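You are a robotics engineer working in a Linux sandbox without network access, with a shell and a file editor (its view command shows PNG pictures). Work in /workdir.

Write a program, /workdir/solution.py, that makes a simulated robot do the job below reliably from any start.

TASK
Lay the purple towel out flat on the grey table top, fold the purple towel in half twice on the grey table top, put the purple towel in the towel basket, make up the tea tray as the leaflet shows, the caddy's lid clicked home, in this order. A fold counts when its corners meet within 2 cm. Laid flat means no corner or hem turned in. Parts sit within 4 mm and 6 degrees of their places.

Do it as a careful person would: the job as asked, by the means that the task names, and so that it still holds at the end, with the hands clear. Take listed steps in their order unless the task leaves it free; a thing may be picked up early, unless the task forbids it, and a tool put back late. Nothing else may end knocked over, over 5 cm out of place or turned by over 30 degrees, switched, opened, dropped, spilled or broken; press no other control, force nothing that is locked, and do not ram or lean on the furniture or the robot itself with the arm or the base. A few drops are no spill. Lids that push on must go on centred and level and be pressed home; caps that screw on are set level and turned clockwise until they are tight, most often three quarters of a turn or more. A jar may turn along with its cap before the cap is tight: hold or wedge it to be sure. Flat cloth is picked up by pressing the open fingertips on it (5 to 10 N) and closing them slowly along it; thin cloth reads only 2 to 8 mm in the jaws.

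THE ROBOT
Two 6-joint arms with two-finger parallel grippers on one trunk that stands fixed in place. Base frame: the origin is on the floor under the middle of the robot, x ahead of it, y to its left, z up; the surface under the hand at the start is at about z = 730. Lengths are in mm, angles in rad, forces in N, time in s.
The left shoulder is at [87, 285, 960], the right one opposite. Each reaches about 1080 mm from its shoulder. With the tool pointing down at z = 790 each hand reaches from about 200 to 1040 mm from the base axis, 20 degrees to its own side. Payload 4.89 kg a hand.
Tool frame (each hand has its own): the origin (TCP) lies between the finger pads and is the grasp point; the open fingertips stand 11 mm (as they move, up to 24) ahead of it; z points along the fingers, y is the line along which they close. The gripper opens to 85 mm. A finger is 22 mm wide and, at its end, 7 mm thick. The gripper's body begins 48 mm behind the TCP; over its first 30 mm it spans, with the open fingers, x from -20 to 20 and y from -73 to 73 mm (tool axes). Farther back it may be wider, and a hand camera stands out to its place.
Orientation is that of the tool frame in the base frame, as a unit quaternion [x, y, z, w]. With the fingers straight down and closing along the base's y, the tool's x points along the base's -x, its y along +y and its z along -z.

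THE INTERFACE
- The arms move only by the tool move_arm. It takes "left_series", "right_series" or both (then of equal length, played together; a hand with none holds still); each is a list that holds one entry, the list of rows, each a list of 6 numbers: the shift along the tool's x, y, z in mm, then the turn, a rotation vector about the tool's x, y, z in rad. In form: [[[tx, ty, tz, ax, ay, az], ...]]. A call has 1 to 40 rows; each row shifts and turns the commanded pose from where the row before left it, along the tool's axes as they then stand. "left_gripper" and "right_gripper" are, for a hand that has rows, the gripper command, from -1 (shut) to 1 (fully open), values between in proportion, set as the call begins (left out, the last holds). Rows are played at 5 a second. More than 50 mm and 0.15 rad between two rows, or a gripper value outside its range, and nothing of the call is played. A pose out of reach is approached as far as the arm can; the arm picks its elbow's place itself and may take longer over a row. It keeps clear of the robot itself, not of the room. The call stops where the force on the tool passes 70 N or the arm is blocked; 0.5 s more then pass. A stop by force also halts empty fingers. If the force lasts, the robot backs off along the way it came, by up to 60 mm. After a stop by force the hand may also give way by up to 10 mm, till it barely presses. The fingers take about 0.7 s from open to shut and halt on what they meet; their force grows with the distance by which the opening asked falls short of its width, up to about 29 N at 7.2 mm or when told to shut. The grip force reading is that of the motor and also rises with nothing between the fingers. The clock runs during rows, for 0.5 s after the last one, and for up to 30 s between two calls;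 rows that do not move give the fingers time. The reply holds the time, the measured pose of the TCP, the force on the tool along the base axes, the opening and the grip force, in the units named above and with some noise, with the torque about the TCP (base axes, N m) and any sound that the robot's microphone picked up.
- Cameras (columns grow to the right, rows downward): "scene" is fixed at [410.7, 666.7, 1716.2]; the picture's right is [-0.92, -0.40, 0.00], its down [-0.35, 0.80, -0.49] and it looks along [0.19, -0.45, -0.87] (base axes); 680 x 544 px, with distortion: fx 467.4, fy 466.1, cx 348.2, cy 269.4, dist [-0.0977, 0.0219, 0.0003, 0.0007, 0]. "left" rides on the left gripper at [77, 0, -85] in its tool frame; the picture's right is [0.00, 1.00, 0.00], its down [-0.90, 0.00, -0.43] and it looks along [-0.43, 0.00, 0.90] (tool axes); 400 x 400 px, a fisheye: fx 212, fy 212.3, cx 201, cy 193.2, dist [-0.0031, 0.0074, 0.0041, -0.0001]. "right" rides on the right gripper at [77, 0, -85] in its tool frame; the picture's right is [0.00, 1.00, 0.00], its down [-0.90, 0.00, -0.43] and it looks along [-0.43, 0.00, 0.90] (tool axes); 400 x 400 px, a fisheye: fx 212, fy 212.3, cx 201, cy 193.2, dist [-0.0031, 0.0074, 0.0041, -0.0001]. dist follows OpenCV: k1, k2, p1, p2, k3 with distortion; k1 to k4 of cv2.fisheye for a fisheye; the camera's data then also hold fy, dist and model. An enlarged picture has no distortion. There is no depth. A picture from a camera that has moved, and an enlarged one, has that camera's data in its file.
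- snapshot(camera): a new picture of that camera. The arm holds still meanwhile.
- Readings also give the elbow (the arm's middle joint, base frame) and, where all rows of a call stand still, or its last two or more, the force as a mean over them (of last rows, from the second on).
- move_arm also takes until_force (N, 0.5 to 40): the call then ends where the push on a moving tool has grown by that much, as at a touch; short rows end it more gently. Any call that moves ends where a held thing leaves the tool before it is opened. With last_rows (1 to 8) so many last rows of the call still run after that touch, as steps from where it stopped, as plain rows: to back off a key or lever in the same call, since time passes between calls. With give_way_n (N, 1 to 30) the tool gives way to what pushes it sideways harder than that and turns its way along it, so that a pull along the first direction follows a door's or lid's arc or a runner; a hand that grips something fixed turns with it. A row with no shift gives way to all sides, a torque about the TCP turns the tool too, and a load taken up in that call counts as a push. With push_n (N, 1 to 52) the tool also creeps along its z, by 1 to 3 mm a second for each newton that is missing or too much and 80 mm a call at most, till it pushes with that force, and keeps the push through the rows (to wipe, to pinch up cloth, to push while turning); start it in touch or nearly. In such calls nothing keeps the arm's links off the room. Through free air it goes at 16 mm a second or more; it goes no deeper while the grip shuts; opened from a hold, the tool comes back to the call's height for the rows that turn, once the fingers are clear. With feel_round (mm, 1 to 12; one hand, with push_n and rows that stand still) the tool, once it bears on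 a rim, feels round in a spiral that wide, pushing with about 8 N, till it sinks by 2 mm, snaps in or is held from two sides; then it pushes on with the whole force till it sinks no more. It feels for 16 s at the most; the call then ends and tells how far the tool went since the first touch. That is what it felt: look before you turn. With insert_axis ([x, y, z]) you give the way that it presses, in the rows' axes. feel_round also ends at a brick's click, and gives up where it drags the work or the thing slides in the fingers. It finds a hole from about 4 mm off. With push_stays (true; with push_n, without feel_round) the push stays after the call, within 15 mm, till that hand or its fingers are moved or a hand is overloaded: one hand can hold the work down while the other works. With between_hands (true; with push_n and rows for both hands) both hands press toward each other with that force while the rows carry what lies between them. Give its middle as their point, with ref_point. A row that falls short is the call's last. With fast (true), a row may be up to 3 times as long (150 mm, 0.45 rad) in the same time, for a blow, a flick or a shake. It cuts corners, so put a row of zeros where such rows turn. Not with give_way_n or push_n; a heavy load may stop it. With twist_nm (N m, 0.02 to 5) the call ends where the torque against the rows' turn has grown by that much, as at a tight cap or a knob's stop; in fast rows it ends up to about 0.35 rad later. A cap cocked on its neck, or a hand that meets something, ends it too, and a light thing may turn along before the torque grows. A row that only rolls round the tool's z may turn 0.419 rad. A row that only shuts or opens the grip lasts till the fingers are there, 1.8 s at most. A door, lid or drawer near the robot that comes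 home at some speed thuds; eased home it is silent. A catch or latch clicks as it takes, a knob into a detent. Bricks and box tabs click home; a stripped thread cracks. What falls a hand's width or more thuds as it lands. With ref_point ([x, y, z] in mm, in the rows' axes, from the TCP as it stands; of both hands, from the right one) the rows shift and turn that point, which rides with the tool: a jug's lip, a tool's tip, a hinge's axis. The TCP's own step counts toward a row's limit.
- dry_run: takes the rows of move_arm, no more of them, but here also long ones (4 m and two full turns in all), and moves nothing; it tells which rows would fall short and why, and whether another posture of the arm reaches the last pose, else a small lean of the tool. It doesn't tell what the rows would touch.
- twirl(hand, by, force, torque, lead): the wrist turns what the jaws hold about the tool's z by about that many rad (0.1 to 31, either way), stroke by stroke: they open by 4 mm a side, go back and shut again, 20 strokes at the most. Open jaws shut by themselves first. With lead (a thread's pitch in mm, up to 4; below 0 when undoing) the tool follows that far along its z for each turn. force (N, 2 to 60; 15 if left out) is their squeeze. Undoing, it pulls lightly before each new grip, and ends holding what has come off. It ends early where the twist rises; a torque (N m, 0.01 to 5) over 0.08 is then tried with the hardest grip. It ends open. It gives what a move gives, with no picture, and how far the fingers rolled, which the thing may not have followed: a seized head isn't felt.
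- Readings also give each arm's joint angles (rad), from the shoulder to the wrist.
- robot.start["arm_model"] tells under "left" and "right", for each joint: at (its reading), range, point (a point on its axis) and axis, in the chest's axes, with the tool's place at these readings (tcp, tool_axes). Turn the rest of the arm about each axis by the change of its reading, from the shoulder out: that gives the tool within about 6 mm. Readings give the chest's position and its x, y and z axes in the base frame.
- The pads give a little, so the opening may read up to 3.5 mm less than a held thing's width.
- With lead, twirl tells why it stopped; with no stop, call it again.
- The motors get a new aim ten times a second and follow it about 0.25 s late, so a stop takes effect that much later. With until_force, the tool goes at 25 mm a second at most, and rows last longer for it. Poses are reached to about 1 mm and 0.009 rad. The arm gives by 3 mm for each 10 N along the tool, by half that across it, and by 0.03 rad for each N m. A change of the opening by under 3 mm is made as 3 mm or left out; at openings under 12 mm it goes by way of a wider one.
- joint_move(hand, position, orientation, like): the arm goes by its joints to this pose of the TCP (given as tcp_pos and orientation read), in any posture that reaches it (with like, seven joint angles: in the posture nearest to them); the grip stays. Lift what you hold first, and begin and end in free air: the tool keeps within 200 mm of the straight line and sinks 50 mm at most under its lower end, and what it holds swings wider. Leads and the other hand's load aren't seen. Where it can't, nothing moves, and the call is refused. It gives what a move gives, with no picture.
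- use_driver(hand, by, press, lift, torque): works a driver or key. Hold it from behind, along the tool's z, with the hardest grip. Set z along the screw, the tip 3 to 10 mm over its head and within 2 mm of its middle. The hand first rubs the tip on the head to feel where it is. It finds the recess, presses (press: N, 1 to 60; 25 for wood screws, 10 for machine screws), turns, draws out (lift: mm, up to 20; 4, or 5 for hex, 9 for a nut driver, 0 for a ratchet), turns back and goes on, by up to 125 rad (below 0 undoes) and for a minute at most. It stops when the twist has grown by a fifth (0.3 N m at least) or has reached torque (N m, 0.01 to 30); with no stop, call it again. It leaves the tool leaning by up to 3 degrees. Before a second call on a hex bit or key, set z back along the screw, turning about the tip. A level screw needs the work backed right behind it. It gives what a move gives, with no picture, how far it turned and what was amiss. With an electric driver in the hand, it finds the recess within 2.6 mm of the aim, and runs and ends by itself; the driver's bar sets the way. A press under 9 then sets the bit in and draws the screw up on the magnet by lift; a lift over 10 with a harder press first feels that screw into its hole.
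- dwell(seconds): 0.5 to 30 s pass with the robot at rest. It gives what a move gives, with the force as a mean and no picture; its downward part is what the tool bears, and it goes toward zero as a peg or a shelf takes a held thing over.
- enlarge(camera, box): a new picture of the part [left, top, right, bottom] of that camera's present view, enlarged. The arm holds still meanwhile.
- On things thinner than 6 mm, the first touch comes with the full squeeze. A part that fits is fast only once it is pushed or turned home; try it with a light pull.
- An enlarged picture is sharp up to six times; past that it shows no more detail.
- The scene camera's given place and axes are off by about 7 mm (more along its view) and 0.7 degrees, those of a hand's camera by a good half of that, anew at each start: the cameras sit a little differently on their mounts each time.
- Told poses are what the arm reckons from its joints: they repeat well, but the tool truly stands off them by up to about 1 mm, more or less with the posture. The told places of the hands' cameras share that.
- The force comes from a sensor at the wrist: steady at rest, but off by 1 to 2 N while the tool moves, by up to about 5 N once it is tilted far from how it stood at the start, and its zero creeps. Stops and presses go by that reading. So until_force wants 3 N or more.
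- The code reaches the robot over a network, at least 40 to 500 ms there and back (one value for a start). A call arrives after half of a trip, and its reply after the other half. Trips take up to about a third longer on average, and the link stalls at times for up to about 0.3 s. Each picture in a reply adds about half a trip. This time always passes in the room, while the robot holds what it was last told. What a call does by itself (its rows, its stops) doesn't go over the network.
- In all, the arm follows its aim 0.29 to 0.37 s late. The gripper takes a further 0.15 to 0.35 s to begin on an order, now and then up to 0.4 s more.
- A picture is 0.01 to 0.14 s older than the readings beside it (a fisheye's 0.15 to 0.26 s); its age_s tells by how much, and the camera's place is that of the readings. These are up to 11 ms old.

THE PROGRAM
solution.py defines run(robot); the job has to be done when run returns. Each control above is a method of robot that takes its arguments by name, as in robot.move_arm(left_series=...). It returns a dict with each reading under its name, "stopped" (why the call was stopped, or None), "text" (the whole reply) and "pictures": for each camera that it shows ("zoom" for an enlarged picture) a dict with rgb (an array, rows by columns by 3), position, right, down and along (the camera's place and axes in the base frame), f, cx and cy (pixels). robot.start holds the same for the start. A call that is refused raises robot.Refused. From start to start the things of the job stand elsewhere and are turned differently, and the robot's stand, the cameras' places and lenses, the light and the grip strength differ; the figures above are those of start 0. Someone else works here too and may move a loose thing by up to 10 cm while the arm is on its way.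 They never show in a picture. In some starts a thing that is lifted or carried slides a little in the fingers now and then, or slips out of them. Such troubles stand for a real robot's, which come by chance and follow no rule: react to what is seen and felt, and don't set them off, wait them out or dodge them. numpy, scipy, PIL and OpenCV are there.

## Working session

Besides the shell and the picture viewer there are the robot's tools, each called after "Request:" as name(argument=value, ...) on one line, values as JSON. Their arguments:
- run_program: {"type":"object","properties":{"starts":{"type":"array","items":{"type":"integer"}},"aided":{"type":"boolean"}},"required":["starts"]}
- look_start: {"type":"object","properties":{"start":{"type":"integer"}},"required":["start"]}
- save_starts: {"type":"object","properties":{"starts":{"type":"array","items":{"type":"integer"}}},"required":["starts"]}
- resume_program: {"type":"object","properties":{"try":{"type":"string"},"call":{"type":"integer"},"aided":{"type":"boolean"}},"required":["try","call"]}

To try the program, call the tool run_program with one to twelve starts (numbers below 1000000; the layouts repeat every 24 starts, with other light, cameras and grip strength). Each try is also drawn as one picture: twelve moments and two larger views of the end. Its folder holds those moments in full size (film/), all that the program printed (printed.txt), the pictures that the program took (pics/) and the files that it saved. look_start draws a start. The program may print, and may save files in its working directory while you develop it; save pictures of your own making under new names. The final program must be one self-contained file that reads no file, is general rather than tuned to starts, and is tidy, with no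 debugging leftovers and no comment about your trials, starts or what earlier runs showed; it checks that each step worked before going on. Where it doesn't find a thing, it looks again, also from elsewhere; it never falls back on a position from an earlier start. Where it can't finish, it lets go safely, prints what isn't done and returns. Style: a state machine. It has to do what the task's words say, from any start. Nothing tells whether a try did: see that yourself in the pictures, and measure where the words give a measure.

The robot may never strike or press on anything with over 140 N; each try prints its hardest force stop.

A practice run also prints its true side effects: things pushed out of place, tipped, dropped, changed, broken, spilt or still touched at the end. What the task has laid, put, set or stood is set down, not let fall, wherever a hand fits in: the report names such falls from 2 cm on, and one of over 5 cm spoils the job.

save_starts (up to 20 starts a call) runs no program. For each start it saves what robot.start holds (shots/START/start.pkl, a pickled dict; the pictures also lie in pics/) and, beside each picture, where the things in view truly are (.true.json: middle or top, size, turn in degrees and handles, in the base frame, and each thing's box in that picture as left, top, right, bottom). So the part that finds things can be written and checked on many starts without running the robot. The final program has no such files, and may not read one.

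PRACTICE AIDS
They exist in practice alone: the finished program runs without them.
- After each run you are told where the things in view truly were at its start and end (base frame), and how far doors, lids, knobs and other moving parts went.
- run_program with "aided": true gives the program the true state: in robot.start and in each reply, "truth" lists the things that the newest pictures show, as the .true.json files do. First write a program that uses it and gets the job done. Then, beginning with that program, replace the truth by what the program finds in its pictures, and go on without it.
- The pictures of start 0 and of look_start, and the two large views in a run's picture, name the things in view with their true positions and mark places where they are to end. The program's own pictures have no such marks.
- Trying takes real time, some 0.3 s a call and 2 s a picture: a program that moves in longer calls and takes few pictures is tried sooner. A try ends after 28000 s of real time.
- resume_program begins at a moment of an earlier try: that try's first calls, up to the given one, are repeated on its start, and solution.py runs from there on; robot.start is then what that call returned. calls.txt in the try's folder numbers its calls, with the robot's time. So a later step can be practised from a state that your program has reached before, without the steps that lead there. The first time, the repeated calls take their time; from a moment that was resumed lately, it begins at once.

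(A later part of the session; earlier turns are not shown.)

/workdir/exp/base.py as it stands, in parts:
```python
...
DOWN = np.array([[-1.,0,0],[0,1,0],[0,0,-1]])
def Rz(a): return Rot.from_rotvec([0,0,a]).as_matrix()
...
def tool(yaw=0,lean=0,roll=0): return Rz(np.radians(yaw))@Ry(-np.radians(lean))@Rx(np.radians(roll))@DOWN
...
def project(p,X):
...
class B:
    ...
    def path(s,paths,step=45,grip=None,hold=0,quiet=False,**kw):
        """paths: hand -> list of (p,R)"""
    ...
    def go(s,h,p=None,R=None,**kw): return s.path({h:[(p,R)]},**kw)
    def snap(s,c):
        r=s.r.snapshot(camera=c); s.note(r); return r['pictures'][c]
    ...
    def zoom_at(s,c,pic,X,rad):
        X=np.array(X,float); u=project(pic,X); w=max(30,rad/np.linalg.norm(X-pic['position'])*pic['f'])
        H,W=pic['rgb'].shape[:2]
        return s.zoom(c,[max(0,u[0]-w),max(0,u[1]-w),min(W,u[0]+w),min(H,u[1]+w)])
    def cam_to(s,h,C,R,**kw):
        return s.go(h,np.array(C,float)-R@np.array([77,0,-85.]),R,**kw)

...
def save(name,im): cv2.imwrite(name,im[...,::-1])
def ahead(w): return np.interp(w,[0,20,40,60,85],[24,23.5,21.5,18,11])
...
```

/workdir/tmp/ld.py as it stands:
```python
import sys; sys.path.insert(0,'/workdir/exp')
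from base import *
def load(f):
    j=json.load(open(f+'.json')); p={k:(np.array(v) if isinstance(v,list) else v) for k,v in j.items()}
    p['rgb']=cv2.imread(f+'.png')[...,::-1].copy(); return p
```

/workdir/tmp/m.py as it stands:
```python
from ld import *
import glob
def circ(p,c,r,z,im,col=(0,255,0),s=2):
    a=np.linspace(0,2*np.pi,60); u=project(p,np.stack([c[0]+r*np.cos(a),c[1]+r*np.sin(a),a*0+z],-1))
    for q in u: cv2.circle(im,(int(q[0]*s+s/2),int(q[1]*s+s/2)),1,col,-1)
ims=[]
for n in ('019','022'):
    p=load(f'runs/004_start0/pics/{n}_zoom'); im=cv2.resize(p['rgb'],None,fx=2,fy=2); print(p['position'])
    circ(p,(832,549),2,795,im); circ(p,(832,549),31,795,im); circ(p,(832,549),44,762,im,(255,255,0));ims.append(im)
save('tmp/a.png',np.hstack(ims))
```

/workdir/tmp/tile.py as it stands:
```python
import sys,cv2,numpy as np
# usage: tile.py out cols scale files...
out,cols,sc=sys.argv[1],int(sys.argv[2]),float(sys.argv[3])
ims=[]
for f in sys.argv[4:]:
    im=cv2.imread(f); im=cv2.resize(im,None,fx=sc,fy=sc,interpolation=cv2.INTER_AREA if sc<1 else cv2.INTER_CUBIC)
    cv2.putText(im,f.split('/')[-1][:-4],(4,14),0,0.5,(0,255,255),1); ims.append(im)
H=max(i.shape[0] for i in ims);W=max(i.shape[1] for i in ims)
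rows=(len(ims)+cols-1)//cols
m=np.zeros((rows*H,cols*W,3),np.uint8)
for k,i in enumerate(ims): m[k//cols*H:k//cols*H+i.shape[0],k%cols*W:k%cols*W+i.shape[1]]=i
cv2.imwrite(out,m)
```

View /workdir/tmp/a.png

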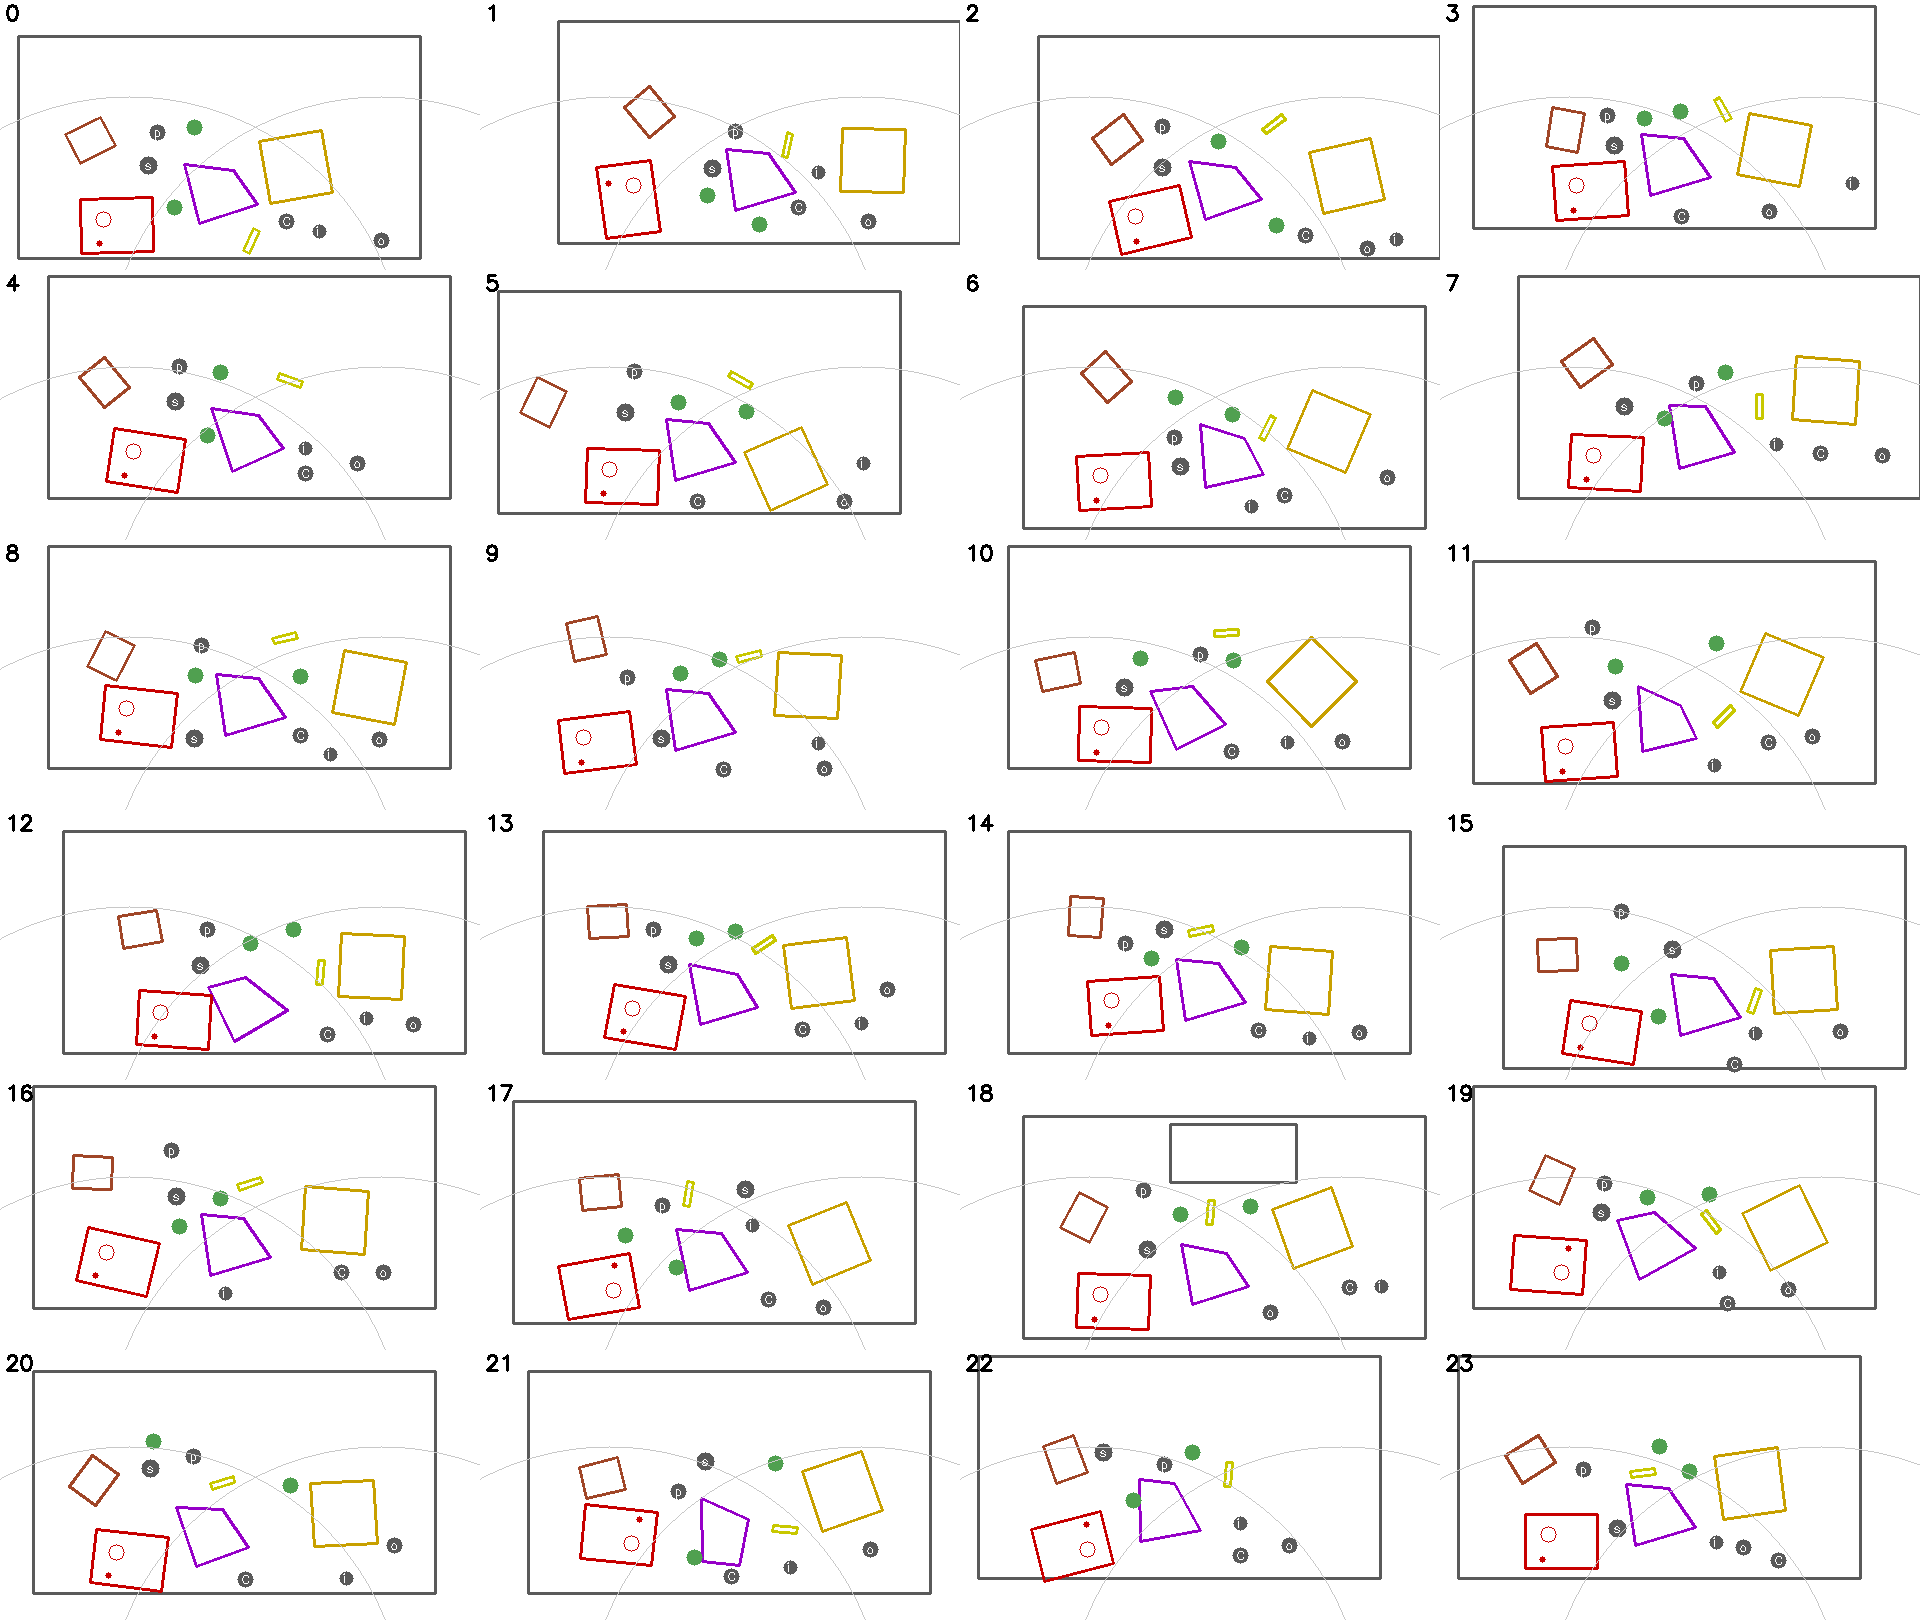

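Request:
run_program(starts=[0], aided=true)

```text
start 0: the program ran to its end; ended at 55 s after 46 calls; force stops 0; side effects: none; picture: runs/017_start0/film.png
truly, at the start (base frame, mm): purple towel middle [640.0, 118.0, 750.0], its own corners [[547.0, 155.0, 733.0], [594.0, 54.0, 733.0], [617.0, -7.0, 737.0], [751.0, 234.0, 737.0]], 33% lying open; grey table top top [808.0, 120.0, 730.0], turned -90.0 degrees; chaki basket top [744.0, -138.0, 734.0], turned -80.0 degrees; lacquer tea tray middle [549.0, 460.0, 740.0], turned -88.0 degrees; clay teapot middle [832.0, 549.0, 762.0], turned -153.0 degrees; tea strainer middle [750.0, 355.0, 749.0], turned 81.0 degrees; clay teapot lid middle [857.0, 325.0, 744.0], turned 142.0 degrees; copper caddy middle [562.0, -104.0, 762.0], turned 134.0 degrees; inner caddy lid middle [529.0, -214.0, 739.0], turned -130.0 degrees; celadon cup middle [875.0, 202.0, 758.0], turned 117.0 degrees; celadon cup middle [608.0, 270.0, 758.0], turned -65.0 degrees; wrapped sweet middle [497.0, 12.0, 738.0], turned -25.0 degrees; outer caddy lid middle [499.0, -420.0, 745.0], turned -76.0 degrees; towel basket middle [744.0, -138.0, 744.0], turned -80.0 degrees
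truly, at the end (base frame, mm): purple towel middle [640.0, 118.0, 750.0], its own corners [[547.0, 155.0, 733.0], [594.0, 54.0, 733.0], [617.0, -7.0, 737.0], [751.0, 234.0, 737.0]], 33% lying open; grey table top top [808.0, 120.0, 730.0], turned -90.0 degrees; chaki basket top [744.0, -138.0, 734.0], turned -80.0 degrees; lacquer tea tray middle [549.0, 460.0, 740.0], turned -88.0 degrees; clay teapot middle [832.0, 549.0, 762.0], turned -153.0 degrees; tea strainer middle [750.0, 355.0, 749.0], turned 81.0 degrees; clay teapot lid middle [857.0, 325.0, 744.0], turned 142.0 degrees; copper caddy middle [562.0, -104.0, 762.0], turned 134.0 degrees; inner caddy lid middle [529.0, -214.0, 739.0], turned -130.0 degrees; celadon cup middle [875.0, 202.0, 758.0], turned 117.0 degrees; celadon cup middle [608.0, 270.0, 758.0], turned -65.0 degrees; wrapped sweet middle [497.0, 12.0, 738.0], turned -25.0 degrees; outer caddy lid middle [499.0, -420.0, 745.0], turned -76.0 degrees; towel basket middle [744.0, -138.0, 744.0], turned -80.0 degrees; leaflet middle [1037.0, 217.0, 863.0], turned -90.0 degrees
[1.6 1.3s] left aim [500.6 371.9 984. ] at [500.5, 372.0, 984.0] F [-0.3, 0.2, -0.3] w 85.2 gf 0.1 stop None []
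[4.6 2.4s] left aim [620. 620. 900.] at [619.7, 620.4, 899.7] F [0.1, 0.0, 0.1] w 85.2 gf 0.0 stop None []
[7.2 2.1s] left aim [620. 620. 900.] at [619.7, 620.4, 899.8] F [0.0, -0.1, 0.0] w 60.3 gf 0.0 stop None []
[9.8 2.0s] left aim [620. 620. 900.] at [619.7, 620.4, 899.8] F [0.1, 0.1, 0.1] w 40.5 gf 0.1 stop None []
[12.7 1.9s] left aim [620. 620. 900.] at [619.7, 620.3, 899.8] F [0.0, 0.2, 0.1] w 20.4 gf 0.0 stop None []
[15.5 2.0s] left aim [620. 620. 900.] at [619.7, 620.3, 899.7] F [-0.2, -0.1, 0.1] w 0.0 gf 20.9 stop None []
[18.0 1.7s] left aim [620. 620. 900.] at [619.7, 620.4, 899.8] F [0.0, -0.1, 0.3] w 85.2 gf 0.0 stop None []
[20.0 2.1s] left aim [ 620.  400. 1000.] at [619.5, 400.0, 1000.7] F [0.0, 0.1, -0.6] w 85.2 gf 0.0 stop None []
[23.2 2.6s] right aim [700. 100. 900.] at [700.4, 99.7, 899.1] F [0.2, -0.2, -0.3] w 85.2 gf 0.0 stop None []
[26.9 3.7s] left aim [700.  317.9 954.2] at [700.0, 318.0, 954.8] F [-0.5, 1.0, 0.8] w 85.2 gf 0.0 stop None []
[27.8 0.8s] right aim [700. 100. 900.] at [699.8, 100.6, 899.3] F [-0.2, -0.5, -0.3] w 85.2 gf 0.1 stop None []
[29.9 1.5s] right aim [700. 100. 900.] at [699.8, 100.6, 899.3] F [-0.3, -0.3, 0.0] w 85.2 gf 0.2 stop None []
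[32.9 1.9s] right aim [700. 100. 900.] at [700.1, 99.6, 899.1] F [0.2, -0.8, 0.0] w 58.5 gf 0.1 stop None []
[36.0 1.8s] right aim [700. 100. 900.] at [700.0, 99.6, 899.0] F [0.0, -0.4, -0.1] w 20.4 gf 0.1 stop None []
[38.8 1.8s] right aim [700. 100. 900.] at [700.1, 99.6, 899.0] F [0.2, -0.5, 0.1] w 0.0 gf 21.6 stop None []
[42.5 3.1s] right aim [700. 100. 900.] at [700.0, 99.6, 899.1] F [-0.1, -0.1, 0.3] w 0.0 gf 21.6 stop None []
[45.3 2.2s] right aim [700. 100. 900.] at [700.0, 99.6, 899.1] F [0.0, -0.4, 0.2] w 85.2 gf 0.1 stop None []
[48.5 3.1s] right aim [700. 100. 900.] at [700.0, 99.6, 899.1] F [-0.1, -0.2, 0.1] w 58.5 gf 0.0 stop None []
[51.5 2.1s] right aim [700. 100. 900.] at [700.0, 99.6, 899.1] F [-0.4, -0.1, 0.2] w 20.4 gf 0.0 stop None []
[54.5 2.9s] right aim [700. 100. 900.] at [700.0, 99.6, 899.2] F [-0.2, -0.4, 0.2] w 0.0 gf 21.4 stop None []
```

```bash
cd /workdir; python3 tmp/m.py; python3 tmp/tile.py tmp/b.png 5 0.9 $(ls runs/017_start0/pics/*zoom.png) runs/017_start0/pics/003_left.png; ls runs/017_start0/pics | head -8
```

```text
[832.2 549.2 980.4]
[642.3 549.2 930. ]
000_left.json
000_left.png
000_right.json
000_right.png
000_scene.json
000_scene.png
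003_left.json
003_left.png
```

View /workdir/tmp/a.png

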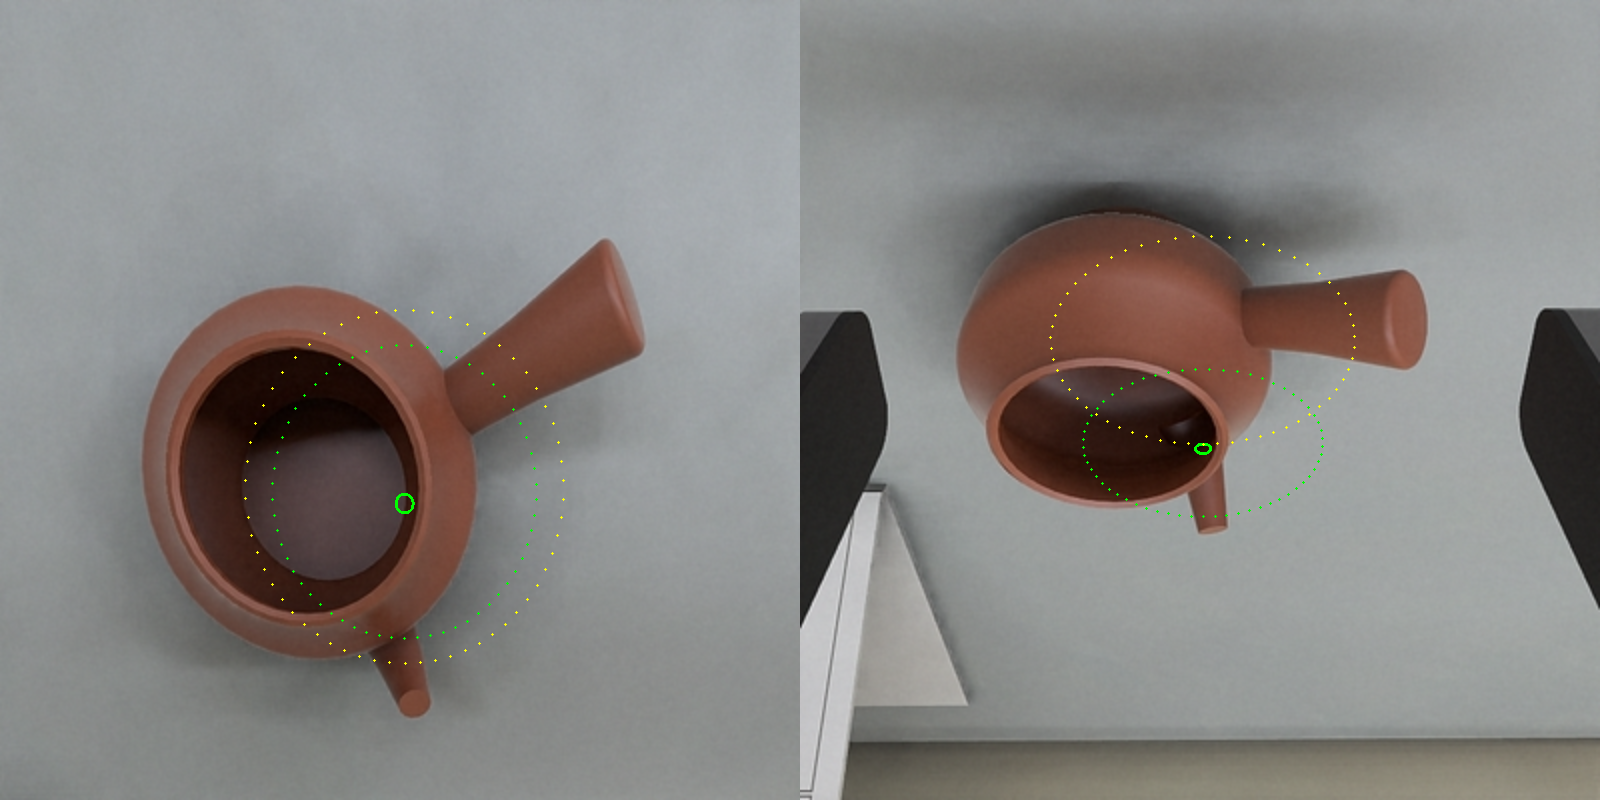

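View /workdir/tmp/b.png

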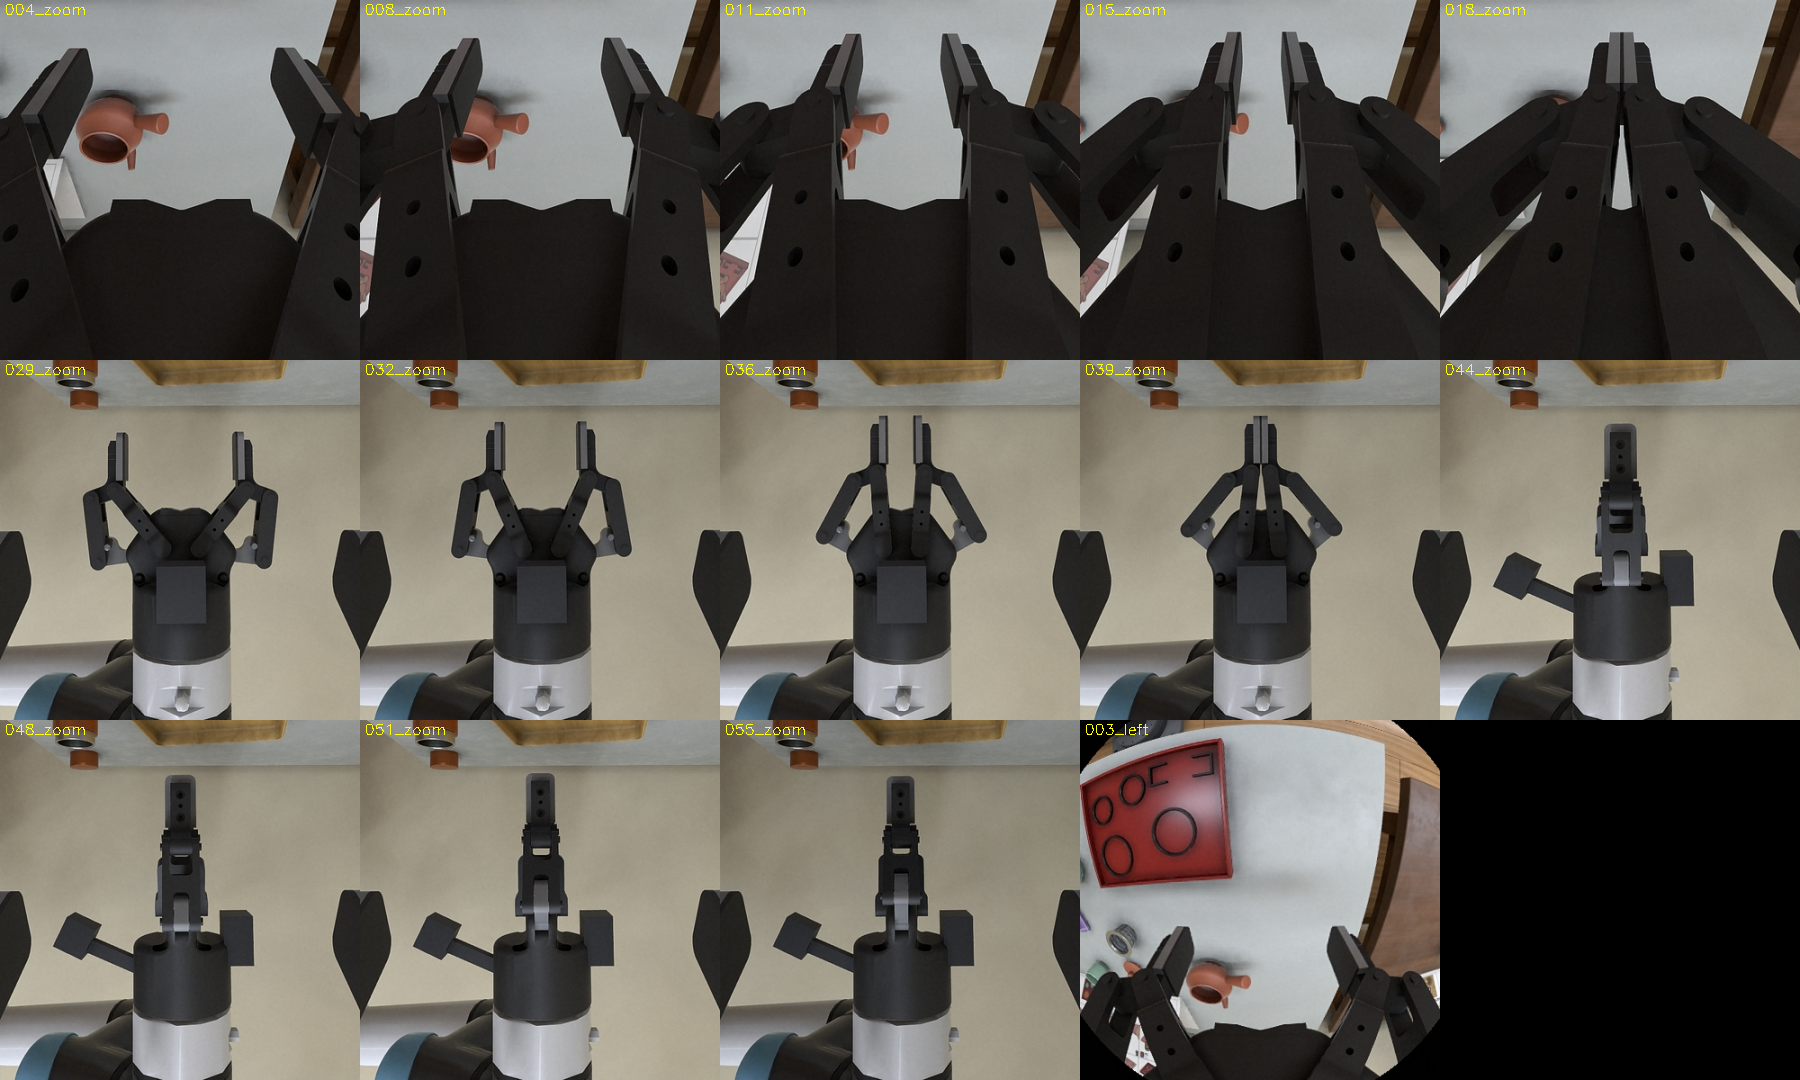

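```bash
cd /workdir; cat > tmp/m.py <<'E'
from ld import *
ims=[]
for n in ('029','032','036','039','048'):
    p=load(f'runs/017_start0/pics/{n}_zoom')
    X,Z=np.meshgrid(np.arange(600,800,.5),np.arange(1030,865,-.5))
    u=project(p,np.stack([X,X*0+(111 if n!='048' else 100),Z],-1)).astype(np.float32)
    im=cv2.remap(p['rgb'],u[...,0],u[...,1],cv2.INTER_CUBIC); im=np.clip(im*1.6,0,255).astype(np.uint8)
    for x in range(0,400,40): cv2.line(im,(x,0),(x,400),(0,160,160) if x!=200 else (255,255,0),1)
    for z in range(-20,140,20): y=int((1030-899-z)*2); cv2.line(im,(0,y),(400,y),(0,160,160) if z else (255,255,0),1)
    ims.append(cv2.resize(im,None,fx=1.5,fy=1.5))
ims.append(ims[0]*0)
save('tmp/a.png',np.vstack([np.hstack(ims[:3]),np.hstack(ims[3:])]))
E
python3 tmp/m.py
```

```text
(no output)
```

View /workdir/tmp/a.png

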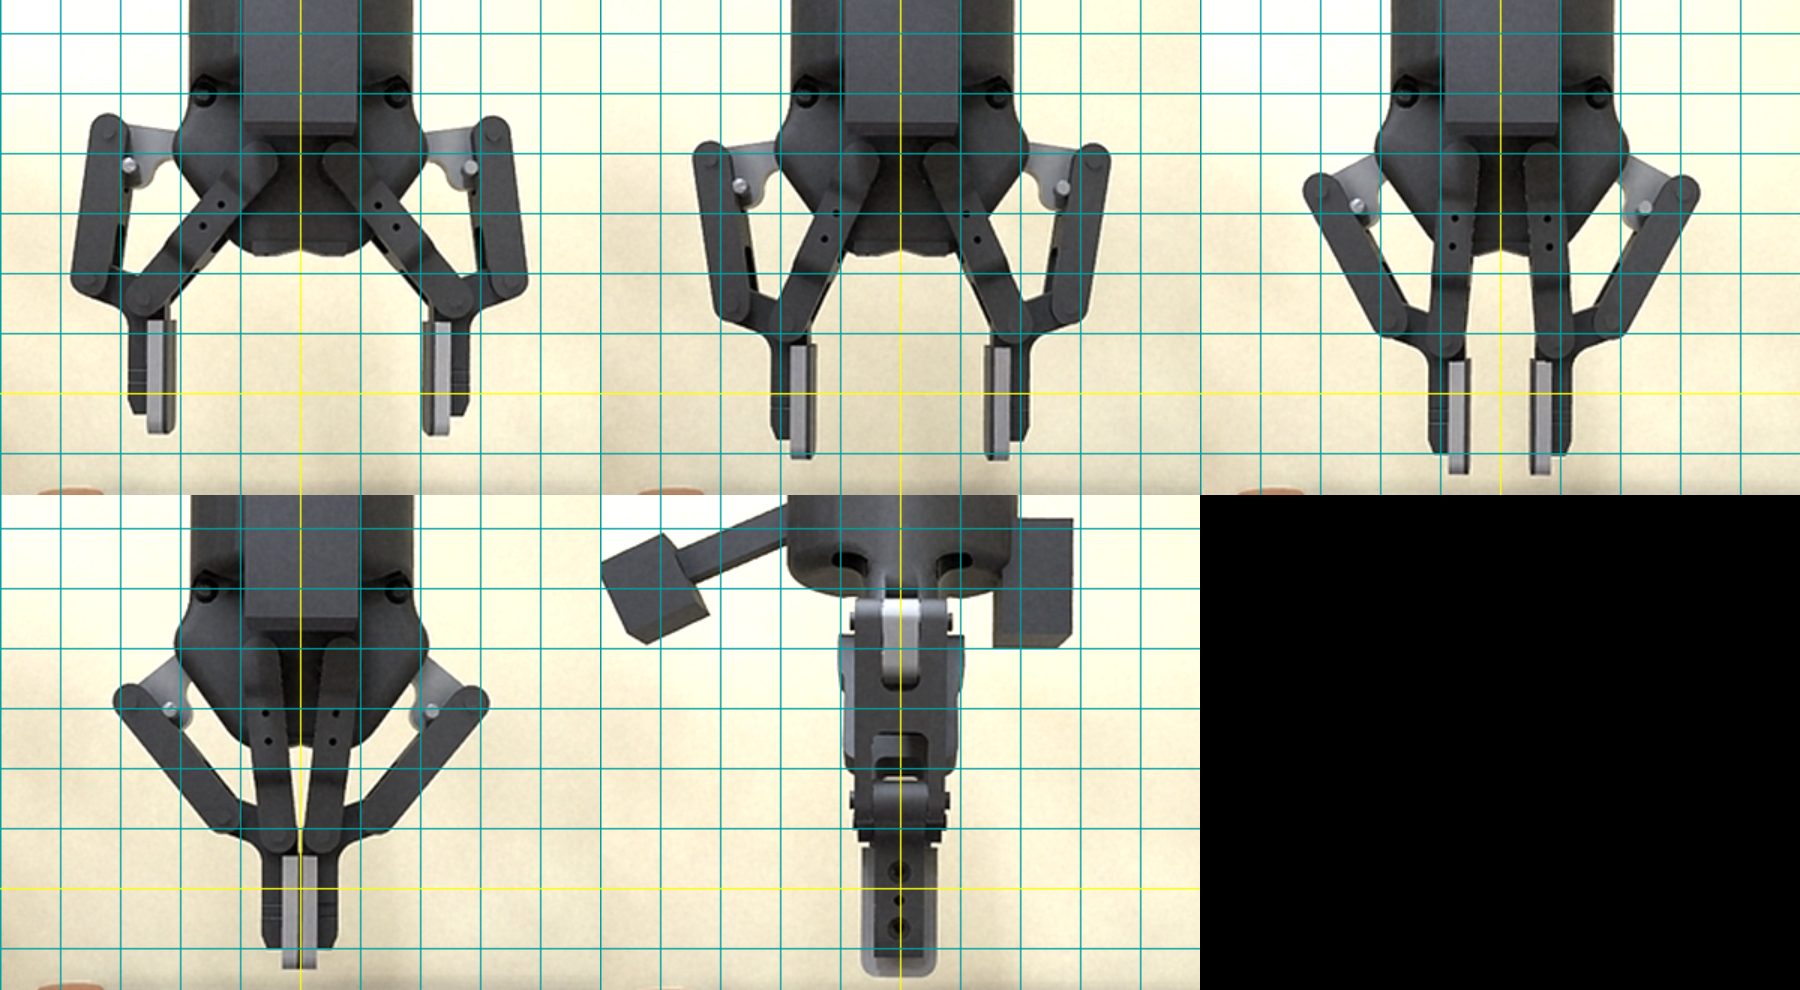

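```bash
cd /workdir; cat > exp/asm.py <<'E'
def R2(a): a=np.radians(a); return np.array([[np.cos(a),-np.sin(a)],[np.sin(a),np.cos(a)]])
def tr(b,name,near=None):
    r=b.r.snapshot(camera='left'); L=[t for t in r['truth'] if t['name']==name]
    if not L: r=b.r.snapshot(camera='right'); L=[t for t in r['truth'] if t['name']==name]
    if not L: print('not seen',name); return None
    if near is not None: L.sort(key=lambda t:np.hypot(*(np.array(t['centre'][:2])-near[:2])))
    t=L[0]; print('   TRUE',name,t['centre'],'yaw',t['yaw'],'tilt',t['tilt'],t['foot_top_z']); return t
def pick(b,h,xy,ztip,w,yaw,wo=None,Z=900,lean=0):
    R=tool(yaw,lean); wo=wo or min(85,w+18)
    tip=np.array([xy[0],xy[1],ztip]); P=tip-R[:,2]*ahead(w)
    b.go(h,[P[0],P[1],Z],R,grip=wo,quiet=True)
    b.go(h,P+[0,0,15],R,quiet=True); b.go(h,P,R,step=8,hold=1,quiet=True)
    r=b.go(h,grip=0,hold=4)
    r=b.go(h,[P[0],P[1],Z],R,hold=3)
    print('   moment',r[h+'_moment'])
    return P
def profile(b,h,yaw):
    o='right' if h=='left' else 'left'; sg=1 if h=='left' else -1
    b.path({h:[([650,100*sg,920],tool(yaw))]},quiet=True)
    R=Rz(np.radians(90*sg))@tool(0,70)
    b.cam_to(o,[650,-130*sg,890],R,hold=2,quiet=True,grip=85)
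    p=b.snap(o); b.zoom_at(o,p,[650,100*sg,880],75)
E
cat > exp/e13.py <<'E'
def run(robot):
    b=B(robot)
    T=[t for t in json.load(open('/workdir/shots/0/pics/000_scene.true.json'))['things']]
    P={t['name']:np.array(t.get('centre',t.get('top'))) for t in T}
    tray=lambda u,v:np.array([549,460])+R2(-88)@[u,v]
    ax=np.array([832.9,525.3])
    b.go('right',[600,-250,1000],DOWN,quiet=True)
    # rim height
    b.go('left',[ax[0]-29,ax[1],900],tool(0),grip=0,quiet=True)
    b.go('left',[ax[0]-29,ax[1],826],quiet=True)
    b.go('left',[ax[0]-29,ax[1],800],step=3,until_force=3)
    b.go('left',[ax[0]-29,ax[1],900],quiet=True)
    # handle grip
    hd=R2(-153)@[0,-1]
    pick(b,'left',ax+hd*60,762,19,117-180,wo=50)
    tr(b,'clay teapot')
    profile(b,'left',0); profile(b,'left',90)
    tr(b,'clay teapot')
    b.go('right',[600,-250,1000],DOWN,quiet=True)
    q=tray(-45,22-60); R=tool(2)
    b.go('left',[*q,900],R,quiet=True); tr(b,'clay teapot')
    b.go('left',[*q,762+23.5+5+12],R,hold=1); tr(b,'clay teapot')
    b.go('left',[*q,762+23.5],R,step=3,until_force=4); tr(b,'clay teapot')
    b.go('left',grip=45,hold=3); tr(b,'clay teapot'); print('want',tray(-55,.5))
    b.go('left',[*q,900],R,quiet=True)
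E
cat exp/base.py exp/asm.py exp/e13.py > solution.py
```

```text
(no output)
```

Request:
run_program(starts=[0], aided=true)

```text
start 0: the program ran to its end; ended at 46 s after 30 calls; force stops 0; side effects: none; picture: runs/018_start0/film.png
truly, at the start (base frame, mm): purple towel middle [640.0, 118.0, 750.0], its own corners [[547.0, 155.0, 733.0], [594.0, 54.0, 733.0], [617.0, -7.0, 737.0], [751.0, 234.0, 737.0]], 33% lying open; grey table top top [808.0, 120.0, 730.0], turned -90.0 degrees; chaki basket top [744.0, -138.0, 734.0], turned -80.0 degrees; lacquer tea tray middle [549.0, 460.0, 740.0], turned -88.0 degrees; clay teapot middle [832.0, 549.0, 762.0], turned -153.0 degrees; tea strainer middle [750.0, 355.0, 749.0], turned 81.0 degrees; clay teapot lid middle [857.0, 325.0, 744.0], turned 142.0 degrees; copper caddy middle [562.0, -104.0, 762.0], turned 134.0 degrees; inner caddy lid middle [529.0, -214.0, 739.0], turned -130.0 degrees; celadon cup middle [875.0, 202.0, 758.0], turned 117.0 degrees; celadon cup middle [608.0, 270.0, 758.0], turned -65.0 degrees; wrapped sweet middle [497.0, 12.0, 738.0], turned -25.0 degrees; outer caddy lid middle [499.0, -420.0, 745.0], turned -76.0 degrees; towel basket middle [744.0, -138.0, 744.0], turned -80.0 degrees
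truly, at the end (base frame, mm): purple towel middle [640.0, 118.0, 750.0], its own corners [[547.0, 155.0, 733.0], [594.0, 54.0, 733.0], [617.0, -7.0, 737.0], [751.0, 234.0, 737.0]], 33% lying open; grey table top top [808.0, 120.0, 730.0], turned -90.0 degrees; chaki basket top [744.0, -138.0, 734.0], turned -80.0 degrees; lacquer tea tray middle [549.0, 460.0, 740.0], turned -87.0 degrees; clay teapot middle [547.0, 515.0, 770.0], turned -87.0 degrees; tea strainer middle [750.0, 355.0, 749.0], turned 81.0 degrees; clay teapot lid middle [857.0, 325.0, 744.0], turned 142.0 degrees; copper caddy middle [562.0, -104.0, 762.0], turned 134.0 degrees; inner caddy lid middle [529.0, -214.0, 739.0], turned -130.0 degrees; celadon cup middle [875.0, 202.0, 758.0], turned 117.0 degrees; celadon cup middle [608.0, 270.0, 758.0], turned -65.0 degrees; wrapped sweet middle [497.0, 12.0, 738.0], turned -25.0 degrees; outer caddy lid middle [499.0, -420.0, 745.0], turned -76.0 degrees; towel basket middle [744.0, -138.0, 744.0], turned -80.0 degrees
[7.3 2.7s] left aim [803.9 525.3 800. ] at [803.4, 525.8, 812.3] F [0.1, 0.2, 0.5] w 0.0 gf 19.1 stop stopped in row 7 (left hand): the force on the tool changed by as much as was asked; the commanded pose now lies on the row's line, as far along as the tool got ["stopped in row 7 (left hand): the force on the tool changed by as much as was asked; the commanded pose now lies on the row's line, as far along as the tool got"]
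[16.2 2.9s] left aim [805.7 578.8 785.5] at [805.8, 578.5, 785.4] F [0.1, 0.6, 0.6] w 21.3 gf 28.7 stop None []
[18.2 3.0s] left aim [805.7 578.8 900. ] at [805.6, 578.7, 899.9] F [0.1, 0.2, -2.1] w 21.3 gf 29.0 stop None []
   moment [0.0, 0.04, -0.01]
   TRUE clay teapot [825.0, 565.0, 853.0] yaw -152.0 tilt 32 [791.0, 915.0]
   TRUE clay teapot [641.0, 121.0, 874.0] yaw 0.0 tilt 33 [811.0, 937.0]
   TRUE clay teapot [530.0, 514.0, 852.0] yaw -87.0 tilt 33 [790.0, 915.0]
[39.9 3.1s] left aim [509.5 503.6 802.5] at [509.1, 502.8, 804.4] F [-1.4, 0.2, 3.3] w 21.3 gf 28.7 stop None []
   TRUE clay teapot [545.0, 515.0, 777.0] yaw -87.0 tilt 4 [739.0, 814.0]
[41.9 3.4s] left aim [509.5 503.6 785.5] at [509.4, 502.8, 794.8] F [0.3, 0.2, -1.9] w 21.3 gf 28.5 stop stopped in row 5 (left hand): the force on the tool changed by as much as was asked; the commanded pose now lies on the row's line, as far along as the tool got ["stopped in row 5 (left hand): the force on the tool changed by as much as was asked; the commanded pose now lies on the row's line, as far along as the tool got"]
   TRUE clay teapot [547.0, 515.0, 770.0] yaw -87.0 tilt 0 [738.0, 803.0]
[44.2 2.1s] left aim [509.4 502.8 794.8] at [509.4, 502.8, 794.7] F [0.1, -0.1, 0.0] w 44.7 gf 0.1 stop None []
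   TRUE clay teapot [547.0, 515.0, 770.0] yaw -87.0 tilt 0 [738.0, 803.0]
want [547.58022309 514.98394523]
```

```bash
cd /workdir; python3 tmp/tile.py tmp/b.png 2 1.5 $(ls runs/018_start0/pics/*zoom.png)
```

```text
(no output)
```

View /workdir/tmp/b.png

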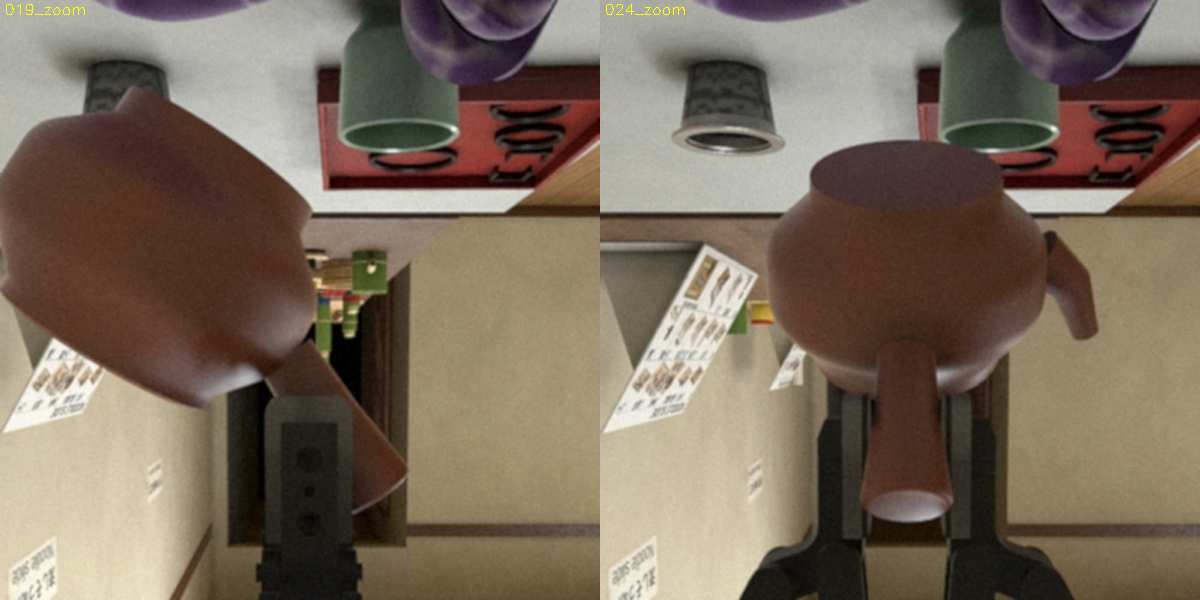

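```bash
cd /workdir; cat > exp/e13.py <<'E'
def run(robot):
    b=B(robot); h='left'
    def axis():
        t=tr(b,'clay teapot'); return np.array(t['centre'][:2])+R2(t['yaw'])@[10,21.5],t['yaw']
    ax=np.array([832.9,525.3]); yaw=-153
    def test(P):
        b.go(h,P+[0,0,50],hold=3); tr(b,'clay teapot')
        b.path({h:[(P+[-150,0,90],None),(P+[0,0,50],None)]},hold=2); tr(b,'clay teapot')
        b.go(h,P+[0,0,10],quiet=True); b.go(h,P-[0,0,2],step=3,until_force=4,quiet=True)
    R=tool(-18)  # closing along 72 deg: between spout and handle
    R=tool(-153+135-90+90)
    for zt in (784,786):
        P=np.array([*ax,zt+ahead(62)])
        b.go(h,P+[0,0,70],R,grip=78,quiet=True); b.go(h,P+[0,0,10],quiet=True); b.go(h,P,step=5,hold=1)
        b.go(h,grip=0,hold=4); tr(b,'clay teapot'); test(P)
        b.go(h,grip=78,hold=2,quiet=True); b.go(h,P+[0,0,70],quiet=True); ax,yaw=axis()
    # inside grip
    P=np.array([*ax,775+ahead(30)])
    b.go(h,P+[0,0,70],R,grip=10,quiet=True); b.go(h,P,step=15,hold=1)
    for g in (22,26,30,36):
        b.go(h,grip=g,hold=3)
    tr(b,'clay teapot'); test(P)
    b.go(h,grip=10,hold=2,quiet=True); b.go(h,P+[0,0,70],quiet=True); ax,yaw=axis()
E
cat exp/base.py exp/asm.py exp/e13.py > solution.py
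```

```text
(no output)
```

Request:
run_program(starts=[0], aided=true)

```text
start 0: the program ran to its end; ended at 58 s after 44 calls; force stops 0; side effects: none; picture: runs/019_start0/film.png
truly, at the start (base frame, mm): purple towel middle [640.0, 118.0, 750.0], its own corners [[547.0, 155.0, 733.0], [594.0, 54.0, 733.0], [617.0, -7.0, 737.0], [751.0, 234.0, 737.0]], 33% lying open; grey table top top [808.0, 120.0, 730.0], turned -90.0 degrees; chaki basket top [744.0, -138.0, 734.0], turned -80.0 degrees; lacquer tea tray middle [549.0, 460.0, 740.0], turned -88.0 degrees; clay teapot middle [832.0, 549.0, 762.0], turned -153.0 degrees; tea strainer middle [750.0, 355.0, 749.0], turned 81.0 degrees; clay teapot lid middle [857.0, 325.0, 744.0], turned 142.0 degrees; copper caddy middle [562.0, -104.0, 762.0], turned 134.0 degrees; inner caddy lid middle [529.0, -214.0, 739.0], turned -130.0 degrees; celadon cup middle [875.0, 202.0, 758.0], turned 117.0 degrees; celadon cup middle [608.0, 270.0, 758.0], turned -65.0 degrees; wrapped sweet middle [497.0, 12.0, 738.0], turned -25.0 degrees; outer caddy lid middle [499.0, -420.0, 745.0], turned -76.0 degrees; towel basket middle [744.0, -138.0, 744.0], turned -80.0 degrees
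truly, at the end (base frame, mm): purple towel middle [640.0, 118.0, 750.0], its own corners [[547.0, 155.0, 733.0], [594.0, 54.0, 733.0], [617.0, -7.0, 737.0], [751.0, 234.0, 737.0]], 33% lying open; grey table top top [808.0, 120.0, 730.0], turned -90.0 degrees; chaki basket top [744.0, -138.0, 734.0], turned -80.0 degrees; lacquer tea tray middle [549.0, 460.0, 740.0], turned -88.0 degrees; clay teapot middle [836.0, 541.0, 762.0], turned -154.0 degrees; tea strainer middle [750.0, 355.0, 749.0], turned 81.0 degrees; clay teapot lid middle [857.0, 325.0, 744.0], turned 142.0 degrees; copper caddy middle [562.0, -104.0, 762.0], turned 134.0 degrees; inner caddy lid middle [529.0, -214.0, 739.0], turned -130.0 degrees; celadon cup middle [875.0, 202.0, 758.0], turned 117.0 degrees; celadon cup middle [608.0, 270.0, 758.0], turned -65.0 degrees; wrapped sweet middle [497.0, 12.0, 738.0], turned -25.0 degrees; outer caddy lid middle [499.0, -420.0, 745.0], turned -76.0 degrees; towel basket middle [744.0, -138.0, 744.0], turned -80.0 degrees; leaflet middle [1037.0, 217.0, 863.0], turned -90.0 degrees
 is now the measured one ['stopped in row 3 (left hand): the held thing left the tool; the commanded pose is now the measured one']
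   TRUE clay teapot [833.0, 549.0, 762.0] yaw -153.0 tilt 0 [730.0, 795.0]
[11.8 2.3s] left aim [832.9 525.3 851.4] at [832.7, 525.3, 851.7] F [0.1, 0.4, 0.0] w 0.0 gf 22.2 stop None []
   TRUE clay teapot [833.0, 549.0, 762.0] yaw -153.0 tilt 0 [730.0, 795.0]
   TRUE clay teapot [832.0, 546.0, 762.0] yaw -153.0 tilt 0 [730.0, 795.0]
[21.9 0.9s] left aim [832.9 522.3 803.4] at [832.0, 522.2, 803.9] F [0.0, -0.1, 0.3] w 78.0 gf 0.1 stop None []
[24.1 2.9s] left aim [832.9 522.3 803.4] at [832.6, 522.0, 804.3] F [-0.7, -0.1, 2.7] w 60.9 gf 28.6 stop None []
   TRUE clay teapot [832.0, 547.0, 762.0] yaw -153.0 tilt 0 [730.0, 795.0]
[25.5 1.5s] left aim [832.9 522.3 853.4] at [832.8, 522.2, 852.9] F [-0.1, -0.2, -0.1] w 25.2 gf 1.9 stop stopped in row 3 (left hand): the held thing left the tool; the commanded pose is now the measured one ['stopped in row 3 (left hand): the held thing left the tool; the commanded pose is now the measured one']
   TRUE clay teapot [833.0, 546.0, 762.0] yaw -153.0 tilt 0 [730.0, 795.0]
[28.6 2.5s] left aim [832.9 522.3 853.4] at [832.3, 521.8, 852.9] F [0.1, 0.2, 0.2] w 0.0 gf 23.6 stop None []
   TRUE clay teapot [833.0, 546.0, 762.0] yaw -153.0 tilt 0 [730.0, 795.0]
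   TRUE clay teapot [833.0, 543.0, 762.0] yaw -153.0 tilt 0 [730.0, 795.0]
[38.7 1.3s] left aim [833.9 519.3 797.5] at [833.5, 519.1, 797.3] F [0.0, 0.5, 0.4] w 9.6 gf 0.0 stop None []
[40.8 1.3s] left aim [833.9 519.3 797.5] at [833.5, 519.1, 797.4] F [0.1, 0.3, 0.0] w 21.6 gf 0.1 stop None []
[42.8 1.8s] left aim [833.9 519.3 797.5] at [833.5, 519.1, 797.4] F [0.2, 0.1, 0.2] w 25.5 gf 0.0 stop None []
[44.5 1.8s] left aim [833.9 519.3 797.5] at [833.5, 519.1, 797.4] F [0.1, 0.2, 0.3] w 28.8 gf 0.0 stop None []
[46.5 2.0s] left aim [833.9 519.3 797.5] at [833.5, 519.1, 797.2] F [0.1, 0.5, -0.5] w 36.0 gf 0.0 stop None []
   TRUE clay teapot [833.0, 543.0, 762.0] yaw -153.0 tilt 0 [730.0, 795.0]
[48.5 1.7s] left aim [833.9 519.3 847.5] at [833.9, 518.8, 847.0] F [0.0, 0.3, -0.2] w 36.0 gf 0.0 stop None []
   TRUE clay teapot [836.0, 541.0, 762.0] yaw -154.0 tilt 0 [730.0, 795.0]
[51.6 2.5s] left aim [833.9 519.3 847.5] at [834.2, 519.6, 847.4] F [0.4, 0.2, -0.1] w 36.0 gf 0.1 stop None []
   TRUE clay teapot [836.0, 541.0, 762.0] yaw -154.0 tilt 0 [730.0, 795.0]
   TRUE clay teapot [836.0, 541.0, 762.0] yaw -154.0 tilt 0 [730.0, 795.0]
```

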